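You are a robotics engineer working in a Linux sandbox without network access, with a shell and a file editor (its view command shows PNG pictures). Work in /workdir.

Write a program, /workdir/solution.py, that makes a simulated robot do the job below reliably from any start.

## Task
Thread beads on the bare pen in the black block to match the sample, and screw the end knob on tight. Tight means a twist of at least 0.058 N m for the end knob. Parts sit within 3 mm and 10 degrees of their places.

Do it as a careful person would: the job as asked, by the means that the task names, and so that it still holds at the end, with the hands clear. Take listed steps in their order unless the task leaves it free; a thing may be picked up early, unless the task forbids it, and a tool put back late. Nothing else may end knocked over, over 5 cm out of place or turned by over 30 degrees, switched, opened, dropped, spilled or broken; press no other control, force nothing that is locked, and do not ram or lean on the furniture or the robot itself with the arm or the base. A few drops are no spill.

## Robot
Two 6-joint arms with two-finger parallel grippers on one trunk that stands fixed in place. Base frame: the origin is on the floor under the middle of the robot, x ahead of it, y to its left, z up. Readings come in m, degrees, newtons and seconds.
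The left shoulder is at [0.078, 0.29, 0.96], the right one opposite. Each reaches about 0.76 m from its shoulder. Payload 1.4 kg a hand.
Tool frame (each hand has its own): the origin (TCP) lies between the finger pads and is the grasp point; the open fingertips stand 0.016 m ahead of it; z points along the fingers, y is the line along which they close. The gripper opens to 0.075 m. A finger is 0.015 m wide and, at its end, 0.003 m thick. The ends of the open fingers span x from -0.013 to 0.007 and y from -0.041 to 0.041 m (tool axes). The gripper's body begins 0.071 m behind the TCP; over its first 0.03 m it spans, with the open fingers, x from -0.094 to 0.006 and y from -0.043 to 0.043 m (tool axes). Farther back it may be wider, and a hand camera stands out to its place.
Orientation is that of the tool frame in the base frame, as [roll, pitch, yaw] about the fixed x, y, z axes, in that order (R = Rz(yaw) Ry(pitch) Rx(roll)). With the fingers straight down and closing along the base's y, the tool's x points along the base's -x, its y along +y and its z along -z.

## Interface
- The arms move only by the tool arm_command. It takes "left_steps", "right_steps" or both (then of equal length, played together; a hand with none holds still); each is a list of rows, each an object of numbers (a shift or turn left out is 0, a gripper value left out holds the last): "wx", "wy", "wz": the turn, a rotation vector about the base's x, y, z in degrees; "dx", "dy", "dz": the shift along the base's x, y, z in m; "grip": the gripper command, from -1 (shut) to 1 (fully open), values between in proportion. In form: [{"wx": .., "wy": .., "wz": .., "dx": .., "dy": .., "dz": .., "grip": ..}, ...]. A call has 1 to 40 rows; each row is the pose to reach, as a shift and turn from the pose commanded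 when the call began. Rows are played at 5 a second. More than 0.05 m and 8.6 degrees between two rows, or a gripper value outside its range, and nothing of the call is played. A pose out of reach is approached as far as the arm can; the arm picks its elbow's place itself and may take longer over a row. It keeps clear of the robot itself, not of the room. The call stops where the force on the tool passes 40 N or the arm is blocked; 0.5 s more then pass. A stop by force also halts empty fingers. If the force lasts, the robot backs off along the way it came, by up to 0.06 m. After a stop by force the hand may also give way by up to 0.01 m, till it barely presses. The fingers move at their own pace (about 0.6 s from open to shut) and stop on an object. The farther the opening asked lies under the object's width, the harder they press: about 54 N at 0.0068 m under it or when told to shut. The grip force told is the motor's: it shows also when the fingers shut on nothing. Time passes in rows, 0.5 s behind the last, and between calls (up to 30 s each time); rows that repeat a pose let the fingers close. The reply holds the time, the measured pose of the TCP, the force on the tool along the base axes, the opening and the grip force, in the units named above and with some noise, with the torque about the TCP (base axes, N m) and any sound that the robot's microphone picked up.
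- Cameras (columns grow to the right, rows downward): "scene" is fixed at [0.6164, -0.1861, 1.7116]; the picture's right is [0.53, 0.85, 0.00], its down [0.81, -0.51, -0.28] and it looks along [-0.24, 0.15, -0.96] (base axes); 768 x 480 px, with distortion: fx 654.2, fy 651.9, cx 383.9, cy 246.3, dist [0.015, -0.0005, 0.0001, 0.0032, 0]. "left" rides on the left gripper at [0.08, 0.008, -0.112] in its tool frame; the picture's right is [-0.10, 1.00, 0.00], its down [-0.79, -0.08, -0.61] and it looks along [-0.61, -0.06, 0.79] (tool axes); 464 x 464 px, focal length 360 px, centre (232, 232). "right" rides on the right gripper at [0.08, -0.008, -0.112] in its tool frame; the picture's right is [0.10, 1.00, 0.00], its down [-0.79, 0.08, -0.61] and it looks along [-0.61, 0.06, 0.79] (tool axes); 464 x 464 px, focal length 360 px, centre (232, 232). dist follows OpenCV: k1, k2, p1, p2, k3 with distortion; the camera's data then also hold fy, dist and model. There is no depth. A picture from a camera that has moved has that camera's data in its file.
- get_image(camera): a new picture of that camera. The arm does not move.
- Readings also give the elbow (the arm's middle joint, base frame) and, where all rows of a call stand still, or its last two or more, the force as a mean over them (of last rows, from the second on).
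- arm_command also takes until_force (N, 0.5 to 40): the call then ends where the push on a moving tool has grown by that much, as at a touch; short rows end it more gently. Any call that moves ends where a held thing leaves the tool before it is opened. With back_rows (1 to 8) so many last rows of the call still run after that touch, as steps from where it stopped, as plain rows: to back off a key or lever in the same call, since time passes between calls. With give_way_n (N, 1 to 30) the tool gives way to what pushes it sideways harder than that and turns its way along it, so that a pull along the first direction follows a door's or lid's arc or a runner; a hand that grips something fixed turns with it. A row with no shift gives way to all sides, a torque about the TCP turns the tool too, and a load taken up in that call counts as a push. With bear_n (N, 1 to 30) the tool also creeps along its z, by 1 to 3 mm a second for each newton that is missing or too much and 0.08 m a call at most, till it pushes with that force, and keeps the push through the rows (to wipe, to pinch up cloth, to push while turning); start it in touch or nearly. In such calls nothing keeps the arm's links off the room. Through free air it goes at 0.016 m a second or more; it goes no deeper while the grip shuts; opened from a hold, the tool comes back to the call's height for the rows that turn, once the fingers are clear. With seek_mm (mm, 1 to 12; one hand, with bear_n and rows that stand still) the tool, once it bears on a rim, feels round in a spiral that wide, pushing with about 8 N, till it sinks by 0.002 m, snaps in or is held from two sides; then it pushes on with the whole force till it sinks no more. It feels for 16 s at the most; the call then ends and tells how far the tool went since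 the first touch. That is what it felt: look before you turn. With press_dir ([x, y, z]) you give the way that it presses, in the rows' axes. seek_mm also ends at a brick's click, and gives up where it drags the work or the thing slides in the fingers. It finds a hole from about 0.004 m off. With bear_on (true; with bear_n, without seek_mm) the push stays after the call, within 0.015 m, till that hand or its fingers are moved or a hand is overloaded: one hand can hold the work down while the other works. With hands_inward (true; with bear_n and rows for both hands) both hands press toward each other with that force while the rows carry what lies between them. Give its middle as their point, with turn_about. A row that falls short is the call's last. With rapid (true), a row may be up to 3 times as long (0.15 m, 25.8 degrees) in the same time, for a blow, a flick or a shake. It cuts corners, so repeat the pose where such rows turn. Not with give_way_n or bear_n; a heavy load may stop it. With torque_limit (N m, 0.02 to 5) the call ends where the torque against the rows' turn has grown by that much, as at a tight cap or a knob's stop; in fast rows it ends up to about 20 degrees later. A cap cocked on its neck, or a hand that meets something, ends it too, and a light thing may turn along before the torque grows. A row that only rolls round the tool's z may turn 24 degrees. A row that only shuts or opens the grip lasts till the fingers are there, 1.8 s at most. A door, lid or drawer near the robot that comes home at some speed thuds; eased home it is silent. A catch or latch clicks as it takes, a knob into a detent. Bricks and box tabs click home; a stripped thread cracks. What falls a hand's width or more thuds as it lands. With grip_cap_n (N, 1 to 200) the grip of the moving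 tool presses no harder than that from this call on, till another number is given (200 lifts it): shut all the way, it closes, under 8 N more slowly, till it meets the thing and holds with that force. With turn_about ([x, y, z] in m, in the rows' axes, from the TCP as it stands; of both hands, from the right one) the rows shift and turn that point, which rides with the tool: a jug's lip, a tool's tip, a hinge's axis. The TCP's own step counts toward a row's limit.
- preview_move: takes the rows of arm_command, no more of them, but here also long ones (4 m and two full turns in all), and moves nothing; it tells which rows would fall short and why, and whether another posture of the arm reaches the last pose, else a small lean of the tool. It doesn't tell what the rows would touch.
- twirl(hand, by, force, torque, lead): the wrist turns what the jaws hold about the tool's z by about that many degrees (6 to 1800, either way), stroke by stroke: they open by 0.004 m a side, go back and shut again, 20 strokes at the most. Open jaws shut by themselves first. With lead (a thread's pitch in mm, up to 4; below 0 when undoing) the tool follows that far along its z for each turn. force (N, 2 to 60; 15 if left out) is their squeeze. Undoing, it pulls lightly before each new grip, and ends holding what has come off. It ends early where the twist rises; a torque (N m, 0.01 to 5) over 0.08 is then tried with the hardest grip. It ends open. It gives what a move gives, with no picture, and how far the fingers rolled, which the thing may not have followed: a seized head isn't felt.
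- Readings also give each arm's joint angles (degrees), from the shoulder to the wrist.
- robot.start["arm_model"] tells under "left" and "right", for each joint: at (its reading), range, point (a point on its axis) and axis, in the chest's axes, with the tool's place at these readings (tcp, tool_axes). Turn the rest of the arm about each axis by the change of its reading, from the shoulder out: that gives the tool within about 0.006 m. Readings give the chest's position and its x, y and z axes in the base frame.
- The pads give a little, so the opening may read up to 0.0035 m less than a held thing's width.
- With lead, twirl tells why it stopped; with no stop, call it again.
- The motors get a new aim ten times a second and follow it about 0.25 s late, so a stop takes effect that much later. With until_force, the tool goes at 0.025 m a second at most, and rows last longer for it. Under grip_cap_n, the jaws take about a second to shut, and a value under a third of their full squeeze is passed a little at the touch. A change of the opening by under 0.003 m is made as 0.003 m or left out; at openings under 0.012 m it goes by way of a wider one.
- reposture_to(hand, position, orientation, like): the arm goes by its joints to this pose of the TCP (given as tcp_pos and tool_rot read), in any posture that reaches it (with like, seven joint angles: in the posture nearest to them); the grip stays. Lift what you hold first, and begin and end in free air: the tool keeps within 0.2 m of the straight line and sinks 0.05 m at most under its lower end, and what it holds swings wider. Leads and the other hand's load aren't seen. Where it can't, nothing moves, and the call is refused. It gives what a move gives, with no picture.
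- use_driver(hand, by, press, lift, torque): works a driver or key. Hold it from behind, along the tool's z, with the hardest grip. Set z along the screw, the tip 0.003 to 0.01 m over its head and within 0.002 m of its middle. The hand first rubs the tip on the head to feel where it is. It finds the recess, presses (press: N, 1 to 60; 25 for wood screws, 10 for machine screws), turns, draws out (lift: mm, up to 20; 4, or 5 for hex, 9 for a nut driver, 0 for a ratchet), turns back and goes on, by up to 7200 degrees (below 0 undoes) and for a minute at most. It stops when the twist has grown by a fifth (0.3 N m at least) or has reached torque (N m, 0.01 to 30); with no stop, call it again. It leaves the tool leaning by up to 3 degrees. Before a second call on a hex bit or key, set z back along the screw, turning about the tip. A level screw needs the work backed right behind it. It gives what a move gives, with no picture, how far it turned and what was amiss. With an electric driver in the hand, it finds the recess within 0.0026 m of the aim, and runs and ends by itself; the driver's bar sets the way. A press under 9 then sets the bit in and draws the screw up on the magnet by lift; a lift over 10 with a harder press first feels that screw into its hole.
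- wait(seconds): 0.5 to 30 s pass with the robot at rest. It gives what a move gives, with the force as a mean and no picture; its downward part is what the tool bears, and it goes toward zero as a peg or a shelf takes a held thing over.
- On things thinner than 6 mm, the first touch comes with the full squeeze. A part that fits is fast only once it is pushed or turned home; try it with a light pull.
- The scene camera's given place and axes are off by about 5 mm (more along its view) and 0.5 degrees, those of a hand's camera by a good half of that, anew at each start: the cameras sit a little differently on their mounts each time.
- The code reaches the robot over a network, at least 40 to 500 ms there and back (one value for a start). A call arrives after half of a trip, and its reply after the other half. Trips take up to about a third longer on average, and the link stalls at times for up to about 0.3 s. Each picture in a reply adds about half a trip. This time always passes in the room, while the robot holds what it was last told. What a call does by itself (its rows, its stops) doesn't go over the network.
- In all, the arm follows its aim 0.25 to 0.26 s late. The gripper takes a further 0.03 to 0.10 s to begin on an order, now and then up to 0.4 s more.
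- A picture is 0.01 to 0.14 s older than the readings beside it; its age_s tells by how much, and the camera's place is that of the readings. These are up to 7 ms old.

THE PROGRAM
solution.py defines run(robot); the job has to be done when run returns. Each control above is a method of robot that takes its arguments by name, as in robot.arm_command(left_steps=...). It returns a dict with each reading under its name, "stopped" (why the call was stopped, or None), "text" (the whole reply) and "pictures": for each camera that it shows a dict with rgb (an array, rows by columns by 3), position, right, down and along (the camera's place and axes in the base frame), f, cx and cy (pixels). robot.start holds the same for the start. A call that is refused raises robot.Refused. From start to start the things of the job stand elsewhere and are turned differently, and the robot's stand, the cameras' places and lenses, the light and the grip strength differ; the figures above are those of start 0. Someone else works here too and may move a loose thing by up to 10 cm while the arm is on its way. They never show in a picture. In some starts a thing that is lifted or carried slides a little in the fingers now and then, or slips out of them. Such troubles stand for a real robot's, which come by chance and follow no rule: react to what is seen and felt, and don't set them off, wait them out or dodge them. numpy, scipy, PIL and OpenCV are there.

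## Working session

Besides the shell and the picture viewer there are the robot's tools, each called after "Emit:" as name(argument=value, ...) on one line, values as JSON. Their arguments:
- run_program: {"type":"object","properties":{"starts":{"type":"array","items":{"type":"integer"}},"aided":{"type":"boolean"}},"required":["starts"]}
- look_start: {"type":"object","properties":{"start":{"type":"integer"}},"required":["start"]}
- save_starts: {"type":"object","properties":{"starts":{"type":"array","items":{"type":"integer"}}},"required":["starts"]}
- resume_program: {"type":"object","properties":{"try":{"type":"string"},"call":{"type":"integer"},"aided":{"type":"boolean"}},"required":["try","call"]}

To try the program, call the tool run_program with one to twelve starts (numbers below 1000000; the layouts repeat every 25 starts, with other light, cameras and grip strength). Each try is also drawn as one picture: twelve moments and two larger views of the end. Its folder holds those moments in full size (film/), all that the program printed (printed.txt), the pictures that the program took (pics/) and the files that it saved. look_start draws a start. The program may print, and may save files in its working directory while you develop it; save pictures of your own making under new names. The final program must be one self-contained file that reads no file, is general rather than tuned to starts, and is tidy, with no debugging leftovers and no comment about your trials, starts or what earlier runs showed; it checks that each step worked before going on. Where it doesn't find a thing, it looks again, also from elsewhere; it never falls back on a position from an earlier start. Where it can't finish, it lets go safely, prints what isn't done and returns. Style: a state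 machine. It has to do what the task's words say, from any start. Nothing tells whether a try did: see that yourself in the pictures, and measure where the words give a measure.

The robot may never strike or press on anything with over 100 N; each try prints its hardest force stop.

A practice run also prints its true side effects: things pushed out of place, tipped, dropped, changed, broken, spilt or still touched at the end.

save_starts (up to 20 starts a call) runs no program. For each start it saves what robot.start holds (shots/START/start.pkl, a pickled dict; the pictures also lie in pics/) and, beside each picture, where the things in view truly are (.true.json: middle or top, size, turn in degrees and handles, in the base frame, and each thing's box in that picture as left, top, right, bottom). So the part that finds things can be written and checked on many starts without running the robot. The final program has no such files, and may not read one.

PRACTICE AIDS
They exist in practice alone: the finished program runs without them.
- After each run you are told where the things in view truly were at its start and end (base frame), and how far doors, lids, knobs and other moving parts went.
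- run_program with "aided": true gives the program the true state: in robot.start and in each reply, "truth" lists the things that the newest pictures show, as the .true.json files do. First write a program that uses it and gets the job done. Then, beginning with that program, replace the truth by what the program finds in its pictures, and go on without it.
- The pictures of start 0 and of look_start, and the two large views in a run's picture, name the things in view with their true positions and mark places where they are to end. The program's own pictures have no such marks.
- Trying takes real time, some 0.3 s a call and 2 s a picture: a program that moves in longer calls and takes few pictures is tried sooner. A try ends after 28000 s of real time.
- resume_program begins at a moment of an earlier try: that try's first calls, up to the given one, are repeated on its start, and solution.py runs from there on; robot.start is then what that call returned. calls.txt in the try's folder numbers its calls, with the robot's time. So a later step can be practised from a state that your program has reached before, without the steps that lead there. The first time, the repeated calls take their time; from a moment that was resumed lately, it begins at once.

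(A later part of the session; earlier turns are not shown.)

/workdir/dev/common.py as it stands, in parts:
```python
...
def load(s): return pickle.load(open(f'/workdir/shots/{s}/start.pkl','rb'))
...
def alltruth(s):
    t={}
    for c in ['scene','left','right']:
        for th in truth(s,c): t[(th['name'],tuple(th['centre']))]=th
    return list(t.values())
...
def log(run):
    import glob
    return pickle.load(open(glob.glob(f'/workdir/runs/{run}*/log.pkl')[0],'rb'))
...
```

```bash
cd /workdir; cat > dev/an9.py <<'EOF'
import sys,os; sys.path.insert(0,'dev')
from common import *; from lib import *
np.set_printoptions(linewidth=220,suppress=True,precision=2)
D=pickle.load(open('dev/cal.pkl','rb'))
def skew(v): return np.array([[0,-v[2],v[1]],[v[2],0,-v[0]],[-v[1],v[0],0]])
for (s,h),(O,T,m) in D.items():
    K=Kin(m); X0=np.array([t['centre'] for t in T]); L=log('007_start%d'%s)
    qs=[];prev=None;sg=np.zeros(6)
    for e in L:
        if e[1]=='get_image':
            if h in e[3]['pictures']: qs.append(sg.copy())
        else:
            q=np.radians(np.array(e[3][h+'_joint angles'])[IDX])
            if prev is not None and e[1]=='arm_command' and h+'_steps' in e[2]: sg=np.clip(sg+np.degrees(q-prev)/0.3,-1,1)
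            prev=q
    for o,sg in zip(O,qs): o['s']=sg
    O=[o for o in O if len(o['O'])>=3]
    for o in O:
        p=o['p']; o['C']=np.c_[p['right'],p['down'],p['along']]; o['k']=[k for k,_ in o['O']]; o['uv']=np.array([u for _,u in o['O']])
        q=o['q']; ax=K.fk(q,True)[2][3:].T
        pts=[];R=np.eye(3);t=np.zeros(3)
        for i in range(6):
            pts.append(R@K.p[i]+t); Ri=ex(K.a[i]*(q[i]-K.q0[i])); t=R@(K.p[i]-Ri@K.p[i])+t; R=R@Ri
        ms=[(1,(pts[1]+pts[2])/2,1.4),(2,(pts[2]+pts[3])/2,1.0),(3,pts[4],0.45),(4,pts[5],0.4),(5,o['P']+o['R']@[-0.04,0,-0.1],0.7)]
        o['g']=np.array([sum(np.cross(c-pts[i],[0,0,-9.8*mm])@ax[i] for j,c,mm in ms if j>=i) for i in range(6)])
        c=p['position']; TW=np.array([np.r_[np.cross(ax[i],c-pts[i]),ax[i]] for i in range(6)]).T*np.pi/180
        bt=np.r_[np.eye(3),np.zeros((3,3))]*1e-3; br=np.r_[-skew(c-K.p[0]),np.eye(3)]*np.pi/180
        tt=np.r_[o['R'],np.zeros((3,3))]*1e-3; tr=np.r_[np.zeros((3,3)),o['R']]*np.pi/180
        mo=sum(np.cross(cc-K.p[0],[0,0,-9.8*mm]) for j,cc,mm in ms)
        o['TW']=TW; o['B']=np.c_[TW,tt,tr,TW*o['g'],bt,br,TW*o['s'],br@mo]
    sig=np.r_[[3]*6,[6]*3,[.4]*3,[0,.3,.3,1,2,2],[15]*3,[1]*3,[.5]*6,0.3]
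    for mode in ('full','nobaserot'):
      if mode=='nobaserot': sig[21:24]=0
      x=np.zeros(31); X=X0.copy()
      for it in range(8):
        n=31+X0.size; H=np.diag(np.r_[1/(sig+1e-6)**2,[1/.4**2]*X0.size]); g=-H@np.r_[x,(X-X0).ravel()*1e3]; RR=[]
        for o in O:
            dq=x[:6]+x[12:18]*o['g']+x[24:30]*o['s']
            P,R=K.fk(o['q']+np.radians(dq)); P0,R0=K.fk(o['q']); P=o['P']+P-P0; R=R@R0.T@o['R']
            pos=P+R@(o['R'].T@(o['p']['position']-o['P'])+x[6:9]*1e-3); C=R@ex(np.radians(x[9:12]))@o['R'].T@o['C']
            Bm=ex(np.radians(x[21:24])+o['B'][3:,30]*x[30]); pos=K.p[0]+Bm@(pos-K.p[0])+x[18:21]*1e-3; C=Bm@C
            for k,uv in zip(o['k'],o['uv']):
                Y=(X[k]-pos)@C; r=uv-(Y[:2]/Y[2]*360.5+232); Jy=360.5/Y[2]*np.array([[1,0,-Y[0]/Y[2]],[0,1,-Y[1]/Y[2]]])@C.T
                J=np.zeros((2,n)); J[:,:31]=Jy@np.c_[-np.eye(3),skew(X[k]-pos)]@o['B']; J[:,31+3*k:34+3*k]=Jy*1e-3
                w=1/.4**2/max(1,np.linalg.norm(r)/0.8)**(1 if it<4 else 2); H+=w*J.T@J; g+=w*J.T@r; RR.append(r)
        d=np.linalg.solve(H,g); x+=d[:31]; X+=d[31:].reshape(-1,3)*1e-3
      print(s,h,'mad %.2f'%(1.48*np.median(np.abs(RR))),'q',x[:6],'t',x[6:12],'\n      s',x[13:18],'b',x[18:24],'play',x[24:30],'bs',x[30:])
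EOF
python3 dev/an9.py
```

```text
13 left mad 0.28 q [-0.03  0.35 -0.12  2.74 -0.75  1.53] t [ 3.03  1.85 -5.52  0.04 -0.31 -0.13] 
      s [0.05 0.03 0.49 1.15 0.58] b [13.39  2.48 -0.5   0.24 -0.81  0.  ] play [-0.17 -0.04 -0.01 -0.03 -0.08 -0.05] bs [-0.01]
13 left mad 0.28 q [ 0.04 -0.16  0.1   2.77 -0.76  1.53] t [ 3.57  1.78 -6.17  0.03 -0.39 -0.14] 
      s [0.02 0.02 0.42 0.88 1.35] b [15.9   3.97  0.92  0.   -0.   -0.  ] play [-0.17 -0.04 -0.01 -0.03 -0.08 -0.04] bs [0.03]
13 right mad 0.28 q [-0.06  0.49 -0.21 -3.09  0.23  1.61] t [ 1.68 -4.32  3.04  0.02 -0.15 -0.01] 
      s [ 0.16 -0.01  0.32  1.05  2.21] b [-13.28  -0.34  -2.77   0.15  -1.08  -0.01] play [-0.13 -0.   -0.02 -0.02 -0.06 -0.04] bs [-0.13]
13 right mad 0.29 q [-0.05  0.04 -0.05 -3.03  0.21  1.61] t [ 2.47 -4.37  1.76  0.01 -0.24 -0.02] 
      s [ 0.13 -0.02  0.2   0.58  2.42] b [-10.64  -0.67   2.33  -0.    -0.    -0.  ] play [-0.13 -0.   -0.02 -0.01 -0.06 -0.04] bs [-0.09]
10 left mad 0.24 q [-0.75  0.29 -0.22 -1.64 -3.2   2.13] t [ 1.43 -0.34  2.37 -0.21 -0.08 -0.06] 
      s [0.14 0.04 0.19 0.62 0.57] b [-6.05  4.85 -0.63  0.57 -0.7   0.08] play [-0.16 -0.02 -0.   -0.02 -0.06 -0.06] bs [-0.11]
10 left mad 0.26 q [-0.78 -0.04 -0.15 -1.62 -3.21  2.11] t [ 2.08 -0.52  1.7  -0.23 -0.17 -0.07] 
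      s [0.13 0.04 0.11 0.29 0.75] b [-4.15  7.54 -1.2   0.   -0.    0.  ] play [-0.16 -0.02 -0.01 -0.01 -0.06 -0.06] bs [-0.1]
10 right mad 0.26 q [ 0.16  0.28  0.15  0.85  0.2  -3.42] t [ 2.38 -4.7  -2.01 -0.05 -0.4  -0.03] 
      s [0.07 0.   0.35 0.89 0.24] b [ 6.36  1.4  -2.53 -0.07 -0.88  0.02] play [-0.17 -0.04 -0.01 -0.01 -0.07 -0.02] bs [-0.02]
10 right mad 0.27 q [ 0.24 -0.24  0.31  0.93  0.19 -3.45] t [ 3.27 -4.56 -2.75 -0.03 -0.51 -0.01] 
      s [ 0.03 -0.01  0.27  0.5   0.52] b [ 8.55  0.02 -0.21 -0.   -0.    0.  ] play [-0.17 -0.04 -0.01 -0.01 -0.07 -0.02] bs [0.01]
6 left mad 0.27 q [0.68 0.48 0.22 2.94 2.26 0.97] t [-3.2  -0.15  0.46  0.02 -0.07  0.12] 
      s [ 0.06 -0.01  0.5   1.18  1.13] b [14.89  0.32 -1.52 -0.12 -0.92 -0.08] play [-0.17 -0.05 -0.01 -0.03 -0.06 -0.03] bs [-0.03]
6 left mad 0.29 q [0.79 0.15 0.28 3.   2.27 0.94] t [-2.6  -0.12 -0.35  0.03 -0.16  0.11] 
      s [ 0.04 -0.01  0.4   0.87  1.33] b [17.55  0.52  2.3   0.   -0.   -0.  ] play [-0.17 -0.05 -0.01 -0.03 -0.06 -0.03] bs [-0.]
6 right mad 0.32 q [-1.27  0.79  0.31  3.07 -3.61  1.95] t [-1.29 -0.67 -0.07 -0.01 -0.08  0.01] 
      s [ 0.03 -0.05  0.54  1.74 -0.29] b [13.56 -2.8  -3.79  0.04 -1.58 -0.14] play [-0.18 -0.03 -0.02 -0.03 -0.07 -0.05] bs [0.01]
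6 right mad 0.34 q [-1.35 -0.17  0.65  3.22 -3.64  1.94] t [-0.48 -0.42 -1.64  0.04 -0.19 -0.  ] 
      s [-0.03 -0.06  0.41  1.15  0.04] b [18.19 -3.59  0.35 -0.   -0.   -0.  ] play [-0.18 -0.02 -0.03 -0.03 -0.07 -0.04] bs [0.08]
```

```bash
cd /workdir; ls; ls dev runs; cat dev/common.py dev/kin.py dev/lib.py
```

```text
dev
pics
runs
shots
solution.py
start0
dev:
__pycache__
a.png
an1.npy
an1.py
an2.py
an3.py
an4.py
an5.py
an6.py
an7.py
an8.py
an9.py
b.png
cal.pkl
common.py
kin.py
lib.py
sc0.png
sc1.png
sc2.png
sc3.png

runs:
003_start0
004_start0
006_start0
007_start10
007_start13
007_start6
008_start13
import json,pickle,numpy as np,cv2
from PIL import Image
def load(s): return pickle.load(open(f'/workdir/shots/{s}/start.pkl','rb'))
def truth(s,c): return json.load(open(f'/workdir/shots/{s}/pics/000_{c}.true.json'))['things']
def alltruth(s):
    t={}
    for c in ['scene','left','right']:
        for th in truth(s,c): t[(th['name'],tuple(th['centre']))]=th
    return list(t.values())
def proj(p,X):
    X=np.atleast_2d(X)-p['position']
    x=X@p['right']/(X@p['along']); y=X@p['down']/(X@p['along'])
    if 'dist' in p:
        k1,k2,p1,p2,k3=p['dist']; r2=x*x+y*y; g=1+k1*r2+k2*r2**2+k3*r2**3
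        x,y=x*g+2*p1*x*y+p2*(r2+2*x*x), y*g+p1*(r2+2*y*y)+2*p2*x*y
    return np.c_[p['f']*x+p['cx'],p.get('fy',p['f'])*y+p['cy']]
def sheet(ims,cols,fn):
    h=max(i.shape[0] for i in ims); w=max(i.shape[1] for i in ims)
    rows=(len(ims)+cols-1)//cols
    S=np.zeros((rows*h,cols*w,3),np.uint8)
    for k,i in enumerate(ims): S[k//cols*h:k//cols*h+i.shape[0],k%cols*w:k%cols*w+i.shape[1]]=i
    Image.fromarray(S).save(fn)
def crop(im,u,v,r,z):
    M=np.array([[z,0,z*(r-u)],[0,z,z*(r-v)]],float)
    return cv2.warpAffine(im,M,(int(2*r*z),int(2*r*z)),flags=cv2.INTER_CUBIC)
def log(run):
    import glob
    return pickle.load(open(glob.glob(f'/workdir/runs/{run}*/log.pkl')[0],'rb'))
def pics(L,cam=None):
    return [(i,c,p) for i,e in enumerate(L) if i>0 for c,p in e[3].get('pictures',{}).items() if cam is None or c in cam]
def lab(im,t):
    im=im.copy(); cv2.putText(im,str(t),(2,14),0,.5,(255,255,0)); return im
import numpy as np
from scipy.spatial.transform import Rotation as Ro
class Kin:
    def __init__(s,m,chest=(0,0,0.96)):
        idx=[0,1,3,4,5,6]
        s.q0=np.radians(np.array(m['at'])[idx]); s.rng=np.radians(np.array(m['range'])[idx])
        s.p=np.array(m['point'])[idx]+chest; a=np.array(m['axis'])[idx]; s.a=a/np.linalg.norm(a,axis=1)[:,None]
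        s.tcp=np.array(m['tcp'])+chest; s.R0=Ro.from_matrix(np.array(m['tool_axes']).T).as_matrix()
    def fk(s,q,jac=False):
        R=np.eye(3); t=np.zeros(3); A=[];P=[]
        for i in range(6):
            A.append(R@s.a[i]); P.append(R@s.p[i]+t)
            Ri=Ro.from_rotvec(s.a[i]*(q[i]-s.q0[i])).as_matrix()
            t=R@(s.p[i]-Ri@s.p[i])+t; R=R@Ri
        p=R@s.tcp+t; Rt=R@s.R0
        if not jac: return p,Rt
        A=np.array(A);P=np.array(P)
        return p,Rt,np.vstack([np.cross(A,p-P).T,A.T])
    def ik(s,p,R,q=None,it=60):
        q=s.q0.copy() if q is None else q.copy()
        for _ in range(it):
            pp,RR,J=s.fk(q,True)
            e=np.r_[p-pp,0.2*Ro.from_matrix(R@RR.T).as_rotvec()]
            if np.linalg.norm(e)<1e-5: break
            J=J*np.array([1,1,1,.2,.2,.2])[:,None]
            dq=np.linalg.solve(J.T@J+1e-5*np.eye(6),J.T@e)
            dq*=min(1,0.3/np.abs(dq).max())
            q=np.clip(q+dq,s.rng[:,0],s.rng[:,1])
        return q,np.linalg.norm(e)
def tool(az,tilt):
    return Ro.from_euler('ZY',[az,180-tilt],degrees=True).as_matrix()
import numpy as np, pickle, time
from scipy.spatial.transform import Rotation as Ro
from kin import *
IDX=[0,1,3,4,5,6]
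def rot(r): return Ro.from_euler('xyz',r,degrees=True).as_matrix()
def rv(R): return Ro.from_matrix(R).as_rotvec()
def ex(v): return Ro.from_rotvec(v).as_matrix()
class Rig:
    def __init__(s,robot,model=None):
        s.r=robot; s.LOG=[]; S=robot.start; s.last=S
        model=model or S['arm_model']
        s.K={h:Kin(model[h]) for h in('left','right')}
        s.cmd={h:(np.array(S[h+'_tcp_pos']),rot(S[h+'_tool_rot'])) for h in s.K}
        s.LOG.append(('start','start',{},S,dict(s.cmd)))
        s.T={}
        s.tr(S)
    def tr(s,r):
        s.truth=r.get('truth',[])
        for t in s.truth: s.T[t['name']]=np.array(t['centre'])
    def call(s,tag,fn,**k):
        r=getattr(s.r,fn)(**k)
        if 'left_tcp_pos' in r: s.last=r
        s.tr(r)
        s.LOG.append((tag,fn,k,r,dict(s.cmd)))
        ex_=[l for l in r['text'].split('\n') if not l.startswith(('left_','right_','chest','clock','taken','head pan','left joints allow','right joints allow'))]
        if ex_ or r.get('stopped'): print('   !!',len(s.LOG)-1,tag,r.get('stopped'),ex_)
        return r
    def pose(s,h): return np.array(s.last[h+'_tcp_pos']),rot(s.last[h+'_tool_rot'])
    def q(s,h): return np.radians(np.array(s.last[h+'_joint angles'])[IDX])
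    def az(s,h,p): return np.degrees(np.arctan2(p[1]-(0.3 if h=='left' else -0.3),p[0]-0.06))
    def play(s,h,poses,tag='',grip=None,quiet=False,**k):
        for i in range(0,len(poses),40):
            p0,R0=s.cmd[h]; rows=[]
            for p,R in poses[i:i+40]:
                d=p-p0; w=np.degrees(rv(R@R0.T))
                row=dict(dx=d[0],dy=d[1],dz=d[2],wx=w[0],wy=w[1],wz=w[2])
                if grip is not None: row['grip']=grip
                rows.append({a:float(b) for a,b in row.items()})
            s.cmd[h]=poses[i:i+40][-1]
            r=s.call(tag,'arm_command',**{h+'_steps':rows},**k)
            if r['stopped']: s.cmd[h]=s.pose(h); break
        if not quiet: s.show(h,tag)
        return r
    def show(s,h,tag=''):
        r=s.last; p,R=s.pose(h)
        print('%3d %-8s %s t=%.1f p=%s e=%s er=%s F=%s T=%s w=%.4f g=%.1f'%(len(s.LOG)-1,tag,h[0],r['clock'],np.round(p*1e3,1),np.round((p-s.cmd[h][0])*1e3,1),np.round(np.degrees(rv(R@s.cmd[h][1].T)),1),r[h+'_contact_force'],r[h+'_ft_torque'],r[h+'_gripper_width'],r[h+'_grasp_force']))
    def line(s,h,p,R=None,tag='',v=0.025,w=6,hold=0,**k):
        p0,R0=s.cmd[h]; R=R0 if R is None else R; p=np.array(p,float)
        a=rv(R@R0.T); n=int(max(1,np.ceil(np.linalg.norm(p-p0)/v),np.ceil(np.degrees(np.linalg.norm(a))/w)))
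        return s.play(h,[(p0+(p-p0)*i/n,ex(a*i/n)@R0) for i in range(1,n+1)]+[(p,R)]*hold,tag,**k)
    def rel(s,h,d,tag='',**k): return s.line(h,s.cmd[h][0]+np.array(d),None,tag,**k)
    def joint(s,h,p,R,tag='',**k):
        K=s.K[h]; q0,_=K.ik(*s.cmd[h],s.q(h)); q1,e=K.ik(np.array(p,float),R,q0,200)
        if e>1e-3: print('IK FAIL',tag,e)
        n=1
        while True:
            P=[K.fk(q0+(q1-q0)*i/n) for i in range(n+1)]
            if all(np.linalg.norm(a[0]-b[0])<0.03 and np.linalg.norm(rv(a[1]@b[1].T))<np.radians(6) for a,b in zip(P,P[1:])): break
            n+=1
        return s.play(h,P[1:],tag,**k)
    def img(s,c,tag=''):
        r=s.call(tag,'get_image',camera=c); s.LOG[-1]=s.LOG[-1]+(s.last,); return r['pictures'][c]
    def save(s): pickle.dump(s.LOG,open('log.pkl','wb'))
```

```bash
cd /workdir; cat dev/an3.py dev/an6.py dev/an9.py; cat solution.py
```

```text
import sys,os; sys.path.insert(0,'dev')
from common import *; from lib import *
from scipy.optimize import least_squares
np.set_printoptions(linewidth=200,suppress=True,precision=2)
COL=dict(blue=(-.23,.78,.3),gold=(.37,-.7,.3),pink=(.82,.47,.35),purple=(.58,.89,.45),teal=(-.84,.13,.45),yellow=(.38,-1.16,.4))
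def chroma(im,t=None):
    f=cv2.GaussianBlur(im.astype(np.float32),(0,0),0.6)+1
    if t is None:
        hsv=cv2.cvtColor(im,cv2.COLOR_RGB2HSV)
        m=(hsv[...,0]>35)&(hsv[...,0]<85)&(hsv[...,1]>30)&(hsv[...,2]>60); t=np.median(f[m],0)
    a=np.log(f/t); return a[...,0]-a[...,1],a[...,2]-a[...,1],a.mean(2)
def obs(L,h,T):
    out=[]
    for e in L:
        if e[1]!='get_image' or h not in e[3]['pictures']: continue
        p=e[3]['pictures'][h]; a,b,l=chroma(p['rgb']); O=[]
        for k,t in enumerate(T):
            n=t['name'].split()[0]
            X=np.array(t['centre']); z=(X-p['position'])@p['along']
            if z<0.05: continue
            uv=proj(p,X)[0]; r=360*t['size'][0]/2/z
            if n in COL: m=np.hypot(a-COL[n][0],b-COL[n][1])<COL[n][2]
            elif n=='white': m=(np.hypot(a-.19,b-.1)<.09)&(l>-0.3)
            else: continue
            m&=l>-1.5
            N,lb,st,ce=cv2.connectedComponentsWithStats(m.astype(np.uint8)); best=None
            for i in range(1,N):
                if np.hypot(*(ce[i]-uv))<40 and st[i,4]>0.4*np.pi*r*r and st[i,4]<2*np.pi*r*r and st[i,0]>0 and st[i,1]>0 and st[i,0]+st[i,2]<464 and st[i,1]+st[i,3]<464:
                    ys,xs=np.nonzero(lb==i); hull=cv2.convexHull(np.c_[xs,ys]); M=cv2.moments(hull); c=np.array([M['m10'],M['m01']])/M['m00']
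                    ring=cv2.dilate((lb==i).astype(np.uint8),np.ones((7,7)))&(lb!=i)
                    if ((l<-0.55)&(np.hypot(a-.15,b-.15)<.12))[ring>0].mean()>0.12: continue
                    if best is None or np.hypot(*(c-uv))<np.hypot(*(best-uv)): best=c
            if best is not None: O.append((k,best+0.5))
        r=e[5]; out.append(dict(p=p,O=O,q=np.radians(np.array(r[h+'_joint angles'])[IDX]),P=np.array(r[h+'_tcp_pos']),R=rot(r[h+'_tool_rot']),cmd=e[4][h],F=r[h+'_contact_force']))
    return out
if __name__=='__main__':
  D={}
  for s in (13,10,6):
    L=log('007_start%d'%s); T=L[0][3]['truth']
    for h in('left','right'):
        D[s,h]=(obs(L,h,T),T,L[0][3]['arm_model'][h]); print(s,h,[len(o['O']) for o in D[s,h][0]])
        for o in D[s,h][0]: o['p']={k:v for k,v in o['p'].items() if k!='rgb'}
  pickle.dump(D,open('dev/cal.pkl','wb'))
import sys,os; sys.path.insert(0,'dev')
from common import *; from lib import *
np.set_printoptions(linewidth=200,suppress=True,precision=2)
def tip(im,u,v):
    g=im[...,1].astype(np.float32); Z=4; r=22
    c=cv2.warpAffine(g,np.array([[Z,0,Z*(r-u)],[0,Z,Z*(r-v)]],float),(2*r*Z,2*r*Z),flags=cv2.INTER_LINEAR)
    lo,hi=np.percentile(c,5),np.percentile(c,70)
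    n,lb,st,_=cv2.connectedComponentsWithStats((c<(lo+hi)/2).astype(np.uint8))
    k=np.bincount(lb[-1])[1:].argmax()+1
    ys,xs=np.nonzero(lb==k); top=ys.min()
    if top<4 or st[k,4]>0.35*c.size: return None
    s=ys<top+3*Z
    return np.array([xs[s].mean()/Z+u-r,top/Z+v-r])+0.5
for h in('left','right'):
  A=[];M=[]
  for s in sorted(map(int,os.listdir('shots'))):
    d=load(s); p=d['pictures'][h]; P=np.array(d[h+'_tcp_pos']); R=rot(d[h+'_tool_rot'])
    cp=R.T@(p['position']-P); C=R.T@np.c_[p['right'],p['down'],p['along']]; M.append(np.r_[cp*1e3,np.degrees(rv(C))])
    t=[tip(p['rgb'],u,v) for u,v in ([(135,194),(329,180)] if h=='left' else [(135,180),(329,194)])]
    if t[0] is None or t[1] is None: continue
    D=[C@np.r_[(a-232)/360.5,1] for a in t]; 
    S=np.linalg.lstsq(np.c_[-D[0],D[1]],[0,0.078,0],rcond=None)[0]
    A.append(np.r_[t[0],t[1],1e3*(cp+(S[0]*D[0]+S[1]*D[1])/2)])
  A=np.array(A); print(h,len(A),np.median(A,0),1.48*np.median(np.abs(A-np.median(A,0)),0),A.mean(0)); print(np.mean(M,0),np.std(M,0)); print(ex(np.radians(np.mean(M,0)[3:])).round(5).tolist())
import sys,os; sys.path.insert(0,'dev')
from common import *; from lib import *
np.set_printoptions(linewidth=220,suppress=True,precision=2)
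D=pickle.load(open('dev/cal.pkl','rb'))
def skew(v): return np.array([[0,-v[2],v[1]],[v[2],0,-v[0]],[-v[1],v[0],0]])
for (s,h),(O,T,m) in D.items():
    K=Kin(m); X0=np.array([t['centre'] for t in T]); L=log('007_start%d'%s)
    qs=[];prev=None;sg=np.zeros(6)
    for e in L:
        if e[1]=='get_image':
            if h in e[3]['pictures']: qs.append(sg.copy())
        else:
            q=np.radians(np.array(e[3][h+'_joint angles'])[IDX])
            if prev is not None and e[1]=='arm_command' and h+'_steps' in e[2]: sg=np.clip(sg+np.degrees(q-prev)/0.3,-1,1)
            prev=q
    for o,sg in zip(O,qs): o['s']=sg
    O=[o for o in O if len(o['O'])>=3]
    for o in O:
        p=o['p']; o['C']=np.c_[p['right'],p['down'],p['along']]; o['k']=[k for k,_ in o['O']]; o['uv']=np.array([u for _,u in o['O']])
        q=o['q']; ax=K.fk(q,True)[2][3:].T
        pts=[];R=np.eye(3);t=np.zeros(3)
        for i in range(6):
            pts.append(R@K.p[i]+t); Ri=ex(K.a[i]*(q[i]-K.q0[i])); t=R@(K.p[i]-Ri@K.p[i])+t; R=R@Ri
        ms=[(1,(pts[1]+pts[2])/2,1.4),(2,(pts[2]+pts[3])/2,1.0),(3,pts[4],0.45),(4,pts[5],0.4),(5,o['P']+o['R']@[-0.04,0,-0.1],0.7)]
        o['g']=np.array([sum(np.cross(c-pts[i],[0,0,-9.8*mm])@ax[i] for j,c,mm in ms if j>=i) for i in range(6)])
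        c=p['position']; TW=np.array([np.r_[np.cross(ax[i],c-pts[i]),ax[i]] for i in range(6)]).T*np.pi/180
        bt=np.r_[np.eye(3),np.zeros((3,3))]*1e-3; br=np.r_[-skew(c-K.p[0]),np.eye(3)]*np.pi/180
        tt=np.r_[o['R'],np.zeros((3,3))]*1e-3; tr=np.r_[np.zeros((3,3)),o['R']]*np.pi/180
        mo=sum(np.cross(cc-K.p[0],[0,0,-9.8*mm]) for j,cc,mm in ms)
        o['TW']=TW; o['B']=np.c_[TW,tt,tr,TW*o['g'],bt,br,TW*o['s'],br@mo]
    sig=np.r_[[3]*6,[6]*3,[.4]*3,[0,.3,.3,1,2,2],[15]*3,[1]*3,[.5]*6,0.3]
    for mode in ('full','nobaserot'):
      if mode=='nobaserot': sig[21:24]=0
      x=np.zeros(31); X=X0.copy()
      for it in range(8):
        n=31+X0.size; H=np.diag(np.r_[1/(sig+1e-6)**2,[1/.4**2]*X0.size]); g=-H@np.r_[x,(X-X0).ravel()*1e3]; RR=[]
        for o in O:
            dq=x[:6]+x[12:18]*o['g']+x[24:30]*o['s']
            P,R=K.fk(o['q']+np.radians(dq)); P0,R0=K.fk(o['q']); P=o['P']+P-P0; R=R@R0.T@o['R']
            pos=P+R@(o['R'].T@(o['p']['position']-o['P'])+x[6:9]*1e-3); C=R@ex(np.radians(x[9:12]))@o['R'].T@o['C']
            Bm=ex(np.radians(x[21:24])+o['B'][3:,30]*x[30]); pos=K.p[0]+Bm@(pos-K.p[0])+x[18:21]*1e-3; C=Bm@C
            for k,uv in zip(o['k'],o['uv']):
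                Y=(X[k]-pos)@C; r=uv-(Y[:2]/Y[2]*360.5+232); Jy=360.5/Y[2]*np.array([[1,0,-Y[0]/Y[2]],[0,1,-Y[1]/Y[2]]])@C.T
                J=np.zeros((2,n)); J[:,:31]=Jy@np.c_[-np.eye(3),skew(X[k]-pos)]@o['B']; J[:,31+3*k:34+3*k]=Jy*1e-3
                w=1/.4**2/max(1,np.linalg.norm(r)/0.8)**(1 if it<4 else 2); H+=w*J.T@J; g+=w*J.T@r; RR.append(r)
        d=np.linalg.solve(H,g); x+=d[:31]; X+=d[31:].reshape(-1,3)*1e-3
      print(s,h,'mad %.2f'%(1.48*np.median(np.abs(RR))),'q',x[:6],'t',x[6:12],'\n      s',x[13:18],'b',x[18:24],'play',x[24:30],'bs',x[30:])
import sys; sys.path.insert(0,'/workdir/dev')
from lib import *
def run(robot):
    G=Rig(robot)
    try: go(G)
    finally: G.save()
def go(G):
    pen=G.T['bare pen'].copy(); pen[2]=0.898
    G.joint('left',[0.28,0.3,1.0],tool(0,5),'park')
    h='right'; K=G.K[h]; rng=np.random.default_rng(0)
    G.line(h,[0.3,-0.15,0.95],tool(0,0))
    for g in (1,0.5,0,-0.5,-0.8,1):
        G.line(h,[0.3,-0.15,0.95],tool(0,0),grip=g,hold=4); G.img(h,'grip')
    az=G.az(h,pen); R=tool(az,35); u=np.array([np.cos(np.radians(az)),np.sin(np.radians(az)),0]); v=np.cross([0,0,1],u); z=np.array([0,0,1.])
    G.joint(h,pen+[0,0,0.06]-0.03*u,R,'pre'); 
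    c=pen+[0,0,0.025]-0.01*u
    def rec(tag):
        G.call('w','wait',seconds=0.5); G.img(h,tag)
    for name,d,n in [('z20_1',0.02*z,1),('z20_4',0.02*z,4),('z20_12',0.02*z,12),('zv20_4',0.02*z+0.01*v,4),('zuv20_4',0.02*z+0.01*v-0.015*u,4),('zuv20_12',0.02*z+0.01*v-0.015*u,12)]:
        for i in range(8):
            p=c+rng.uniform(-2e-3,2e-3,3)
            G.play(h,[(p+d*1.3,R)]*2+[(p+d*(1-k/n),R) for k in range(n+1)],quiet=True); rec(name)
    for name,amp,rep,N in [('d1',1,1,10),('d2',1,2,8),('d3',0.6,2,8),('d4',2,1,16),('d5',1,1,30)]:
        for i in range(8):
            p=c+rng.uniform(-2e-3,2e-3,3); q,_=K.ik(p,R,G.q(h)); A=np.radians([0.8,-1.5,1.2,-1.5,1.5,1.5])*amp
            G.play(h,[K.fk(q+A*(-1)**k*(1-k/N)) for k in range(N) for _ in range(rep)]+[(p,R)],quiet=True); rec(name)
```

View /workdir/start0/pics/000_scene.png

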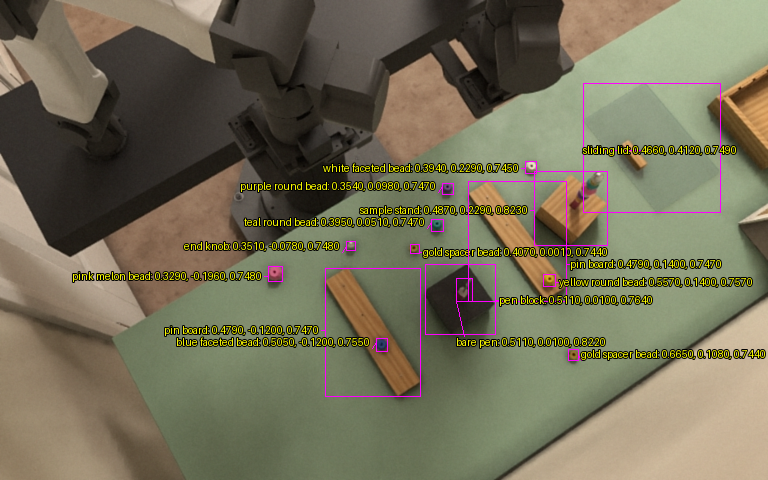

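View /workdir/start0/pics/000_right.png

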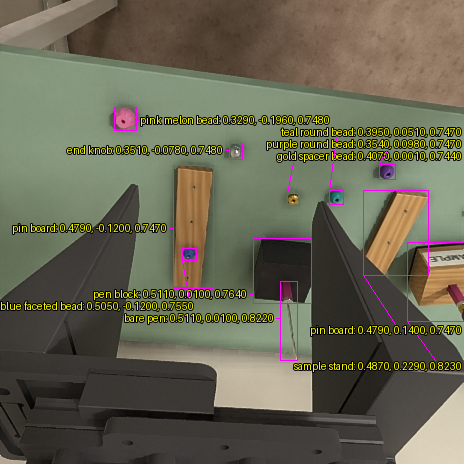

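```bash
cd /workdir; python -c "
import sys; sys.path.insert(0,'dev')
from common import *
for t in alltruth(13): print({k:v for k,v in t.items() if k!='box'})
d=load(13); print(d['arm_model']['right']); print(d['text'])
"; ls runs/008_start13 runs/008_start13/pics | head -30
```

```text
{'name': 'gold spacer bead', 'centre': [0.578, -0.008, 0.744], 'size': [0.014, 0.014, 0.008], 'yaw': -93.0, 'tilt': 0, 'foot_top_z': [0.74, 0.748]}
{'name': 'purple round bead', 'centre': [0.381, -0.073, 0.747], 'size': [0.017, 0.017, 0.014], 'yaw': 55.0, 'tilt': 0, 'foot_top_z': [0.74, 0.754]}
{'name': 'white faceted bead', 'centre': [0.43, -0.034, 0.745], 'size': [0.018, 0.018, 0.01], 'yaw': 94.0, 'tilt': 0, 'foot_top_z': [0.74, 0.75]}
{'name': 'pink melon bead', 'centre': [0.623, -0.112, 0.748], 'size': [0.022, 0.022, 0.017], 'yaw': 12.0, 'tilt': 0, 'foot_top_z': [0.74, 0.757]}
{'name': 'teal round bead', 'centre': [0.389, 0.025, 0.747], 'size': [0.017, 0.017, 0.014], 'yaw': 72.0, 'tilt': 0, 'foot_top_z': [0.74, 0.754]}
{'name': 'gold spacer bead', 'centre': [0.461, 0.037, 0.744], 'size': [0.014, 0.014, 0.008], 'yaw': 102.0, 'tilt': 0, 'foot_top_z': [0.74, 0.748]}
{'name': 'end knob', 'centre': [0.326, -0.06, 0.748], 'size': [0.014, 0.014, 0.015], 'yaw': -46.0, 'tilt': 0, 'foot_top_z': [0.74, 0.755]}
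{'name': 'pin board', 'centre': [0.479, -0.17, 0.747], 'size': [0.04, 0.2, 0.015], 'yaw': -90.0, 'tilt': 0, 'foot_top_z': [0.74, 0.755]}
{'name': 'bare pen', 'centre': [0.511, -0.04, 0.822], 'size': [0.013, 0.013, 0.152], 'yaw': -90.0, 'tilt': 0, 'foot_top_z': [0.746, 0.898]}
{'name': 'blue faceted bead', 'centre': [0.505, -0.17, 0.755], 'size': [0.018, 0.018, 0.01], 'yaw': -90.0, 'tilt': 0, 'foot_top_z': [0.75, 0.76]}
{'name': 'pin board', 'centre': [0.479, 0.09, 0.747], 'size': [0.04, 0.2, 0.015], 'yaw': -90.0, 'tilt': 0, 'foot_top_z': [0.74, 0.755]}
{'name': 'pen block', 'centre': [0.511, -0.04, 0.764], 'size': [0.07, 0.07, 0.048], 'yaw': -90.0, 'tilt': 0, 'foot_top_z': [0.74, 0.788]}
{'name': 'yellow round bead', 'centre': [0.557, 0.09, 0.757], 'size': [0.017, 0.017, 0.014], 'yaw': -90.0, 'tilt': 0, 'foot_top_z': [0.75, 0.764]}
{'name': 'sliding lid', 'centre': [0.466, 0.362, 0.749], 'size': [0.188, 0.126, 0.019], 'yaw': 0.0, 'tilt': 0, 'foot_top_z': [0.74, 0.759]}
{'name': 'sample stand', 'centre': [0.64, 0.119, 0.823], 'size': [0.07, 0.07, 0.167], 'yaw': -73.0, 'tilt': 0, 'foot_top_z': [0.74, 0.907]}
{'at': [28.12, 10.75, 0.0, 87.91, 82.31, 89.64, 27.8], 'range': [[-148.0, 173.0], [-88.0, 118.0], [0.0, 0.0], [2.0, 175.0], [-88.0, 88.0], [2.0, 178.0], [-118.0, 118.0]], 'point': [[0.06, -0.3, -0.0409], [0.0776, -0.2906, 0.0], [0.0776, -0.2906, 0.0], [0.121, -0.2674, 0.2594], [0.3426, -0.149, 0.2818], [0.3764, -0.1309, 0.2072], [0.3409, -0.1496, 0.1725]], 'axis': [[0.0, 0.0, 1.0], [-0.4713, 0.882, 0.0], [0.0, 0.0, 0.0], [-0.4713, 0.882, 0.0], [-0.4713, 0.882, 0.0], [-0.8819, -0.4712, 0.0168], [-0.0178, -0.0024, -0.9998]], 'slides': [False, False, False, False, False, False, False], 'tcp': [0.2946, -0.1502, 0.0423], 'tool_axes': [[-0.9998, -0.0054, 0.0178], [-0.0054, 1.0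, -0.0023], [-0.0178, -0.0024, -0.9998]]}
clock: 0.0
left_tcp_pos: [0.26, 0.0872, 1.0033]
left_tool_rot: [-180.0, 0.6, 179.8]
left_contact_force: [-0.9, -0.3, 0.5]
left_ft_torque: [0.01, -0.02, -0.01]
left_gripper_width: 0.075
left_grasp_force: 0.0
left_joint angles: [41.3, 11.1, 0.0, 86.9, 81.5, 90.4, 41.1]
left_elbow: [0.1131, 0.253, 1.2191]
right_tcp_pos: [0.2947, -0.15, 1.0023]
right_tool_rot: [-179.9, -1.0, -179.7]
right_contact_force: [-0.5, -0.7, 0.4]
right_ft_torque: [0.02, 0.02, 0.04]
right_gripper_width: 0.075
right_grasp_force: 0.1
right_joint angles: [28.1, 10.7, 0.0, 87.9, 82.3, 89.6, 27.8]
right_elbow: [0.121, -0.2669, 1.219]
chest position: [0.0, -0.0001, 0.9599]
chest axes: [[1.0, 0.0004, 0.0], [-0.0004, 1.0, 0.0], [0.0, 0.0, 1.0]]
head pan, tilt: [0.5, 60.2]
runs/008_start13:
calls.txt
film
film.png
log.pkl
pics
printed.txt
solution.py

runs/008_start13/pics:
000_left.json
000_left.png
000_right.json
000_right.png
000_scene.json
000_scene.png
005_right.json
005_right.png
007_right.json
007_right.png
009_right.json
009_right.png
012_right.json
012_right.png
014_right.json
014_right.png
017_right.json
017_right.png
022_right.json
022_right.png
```

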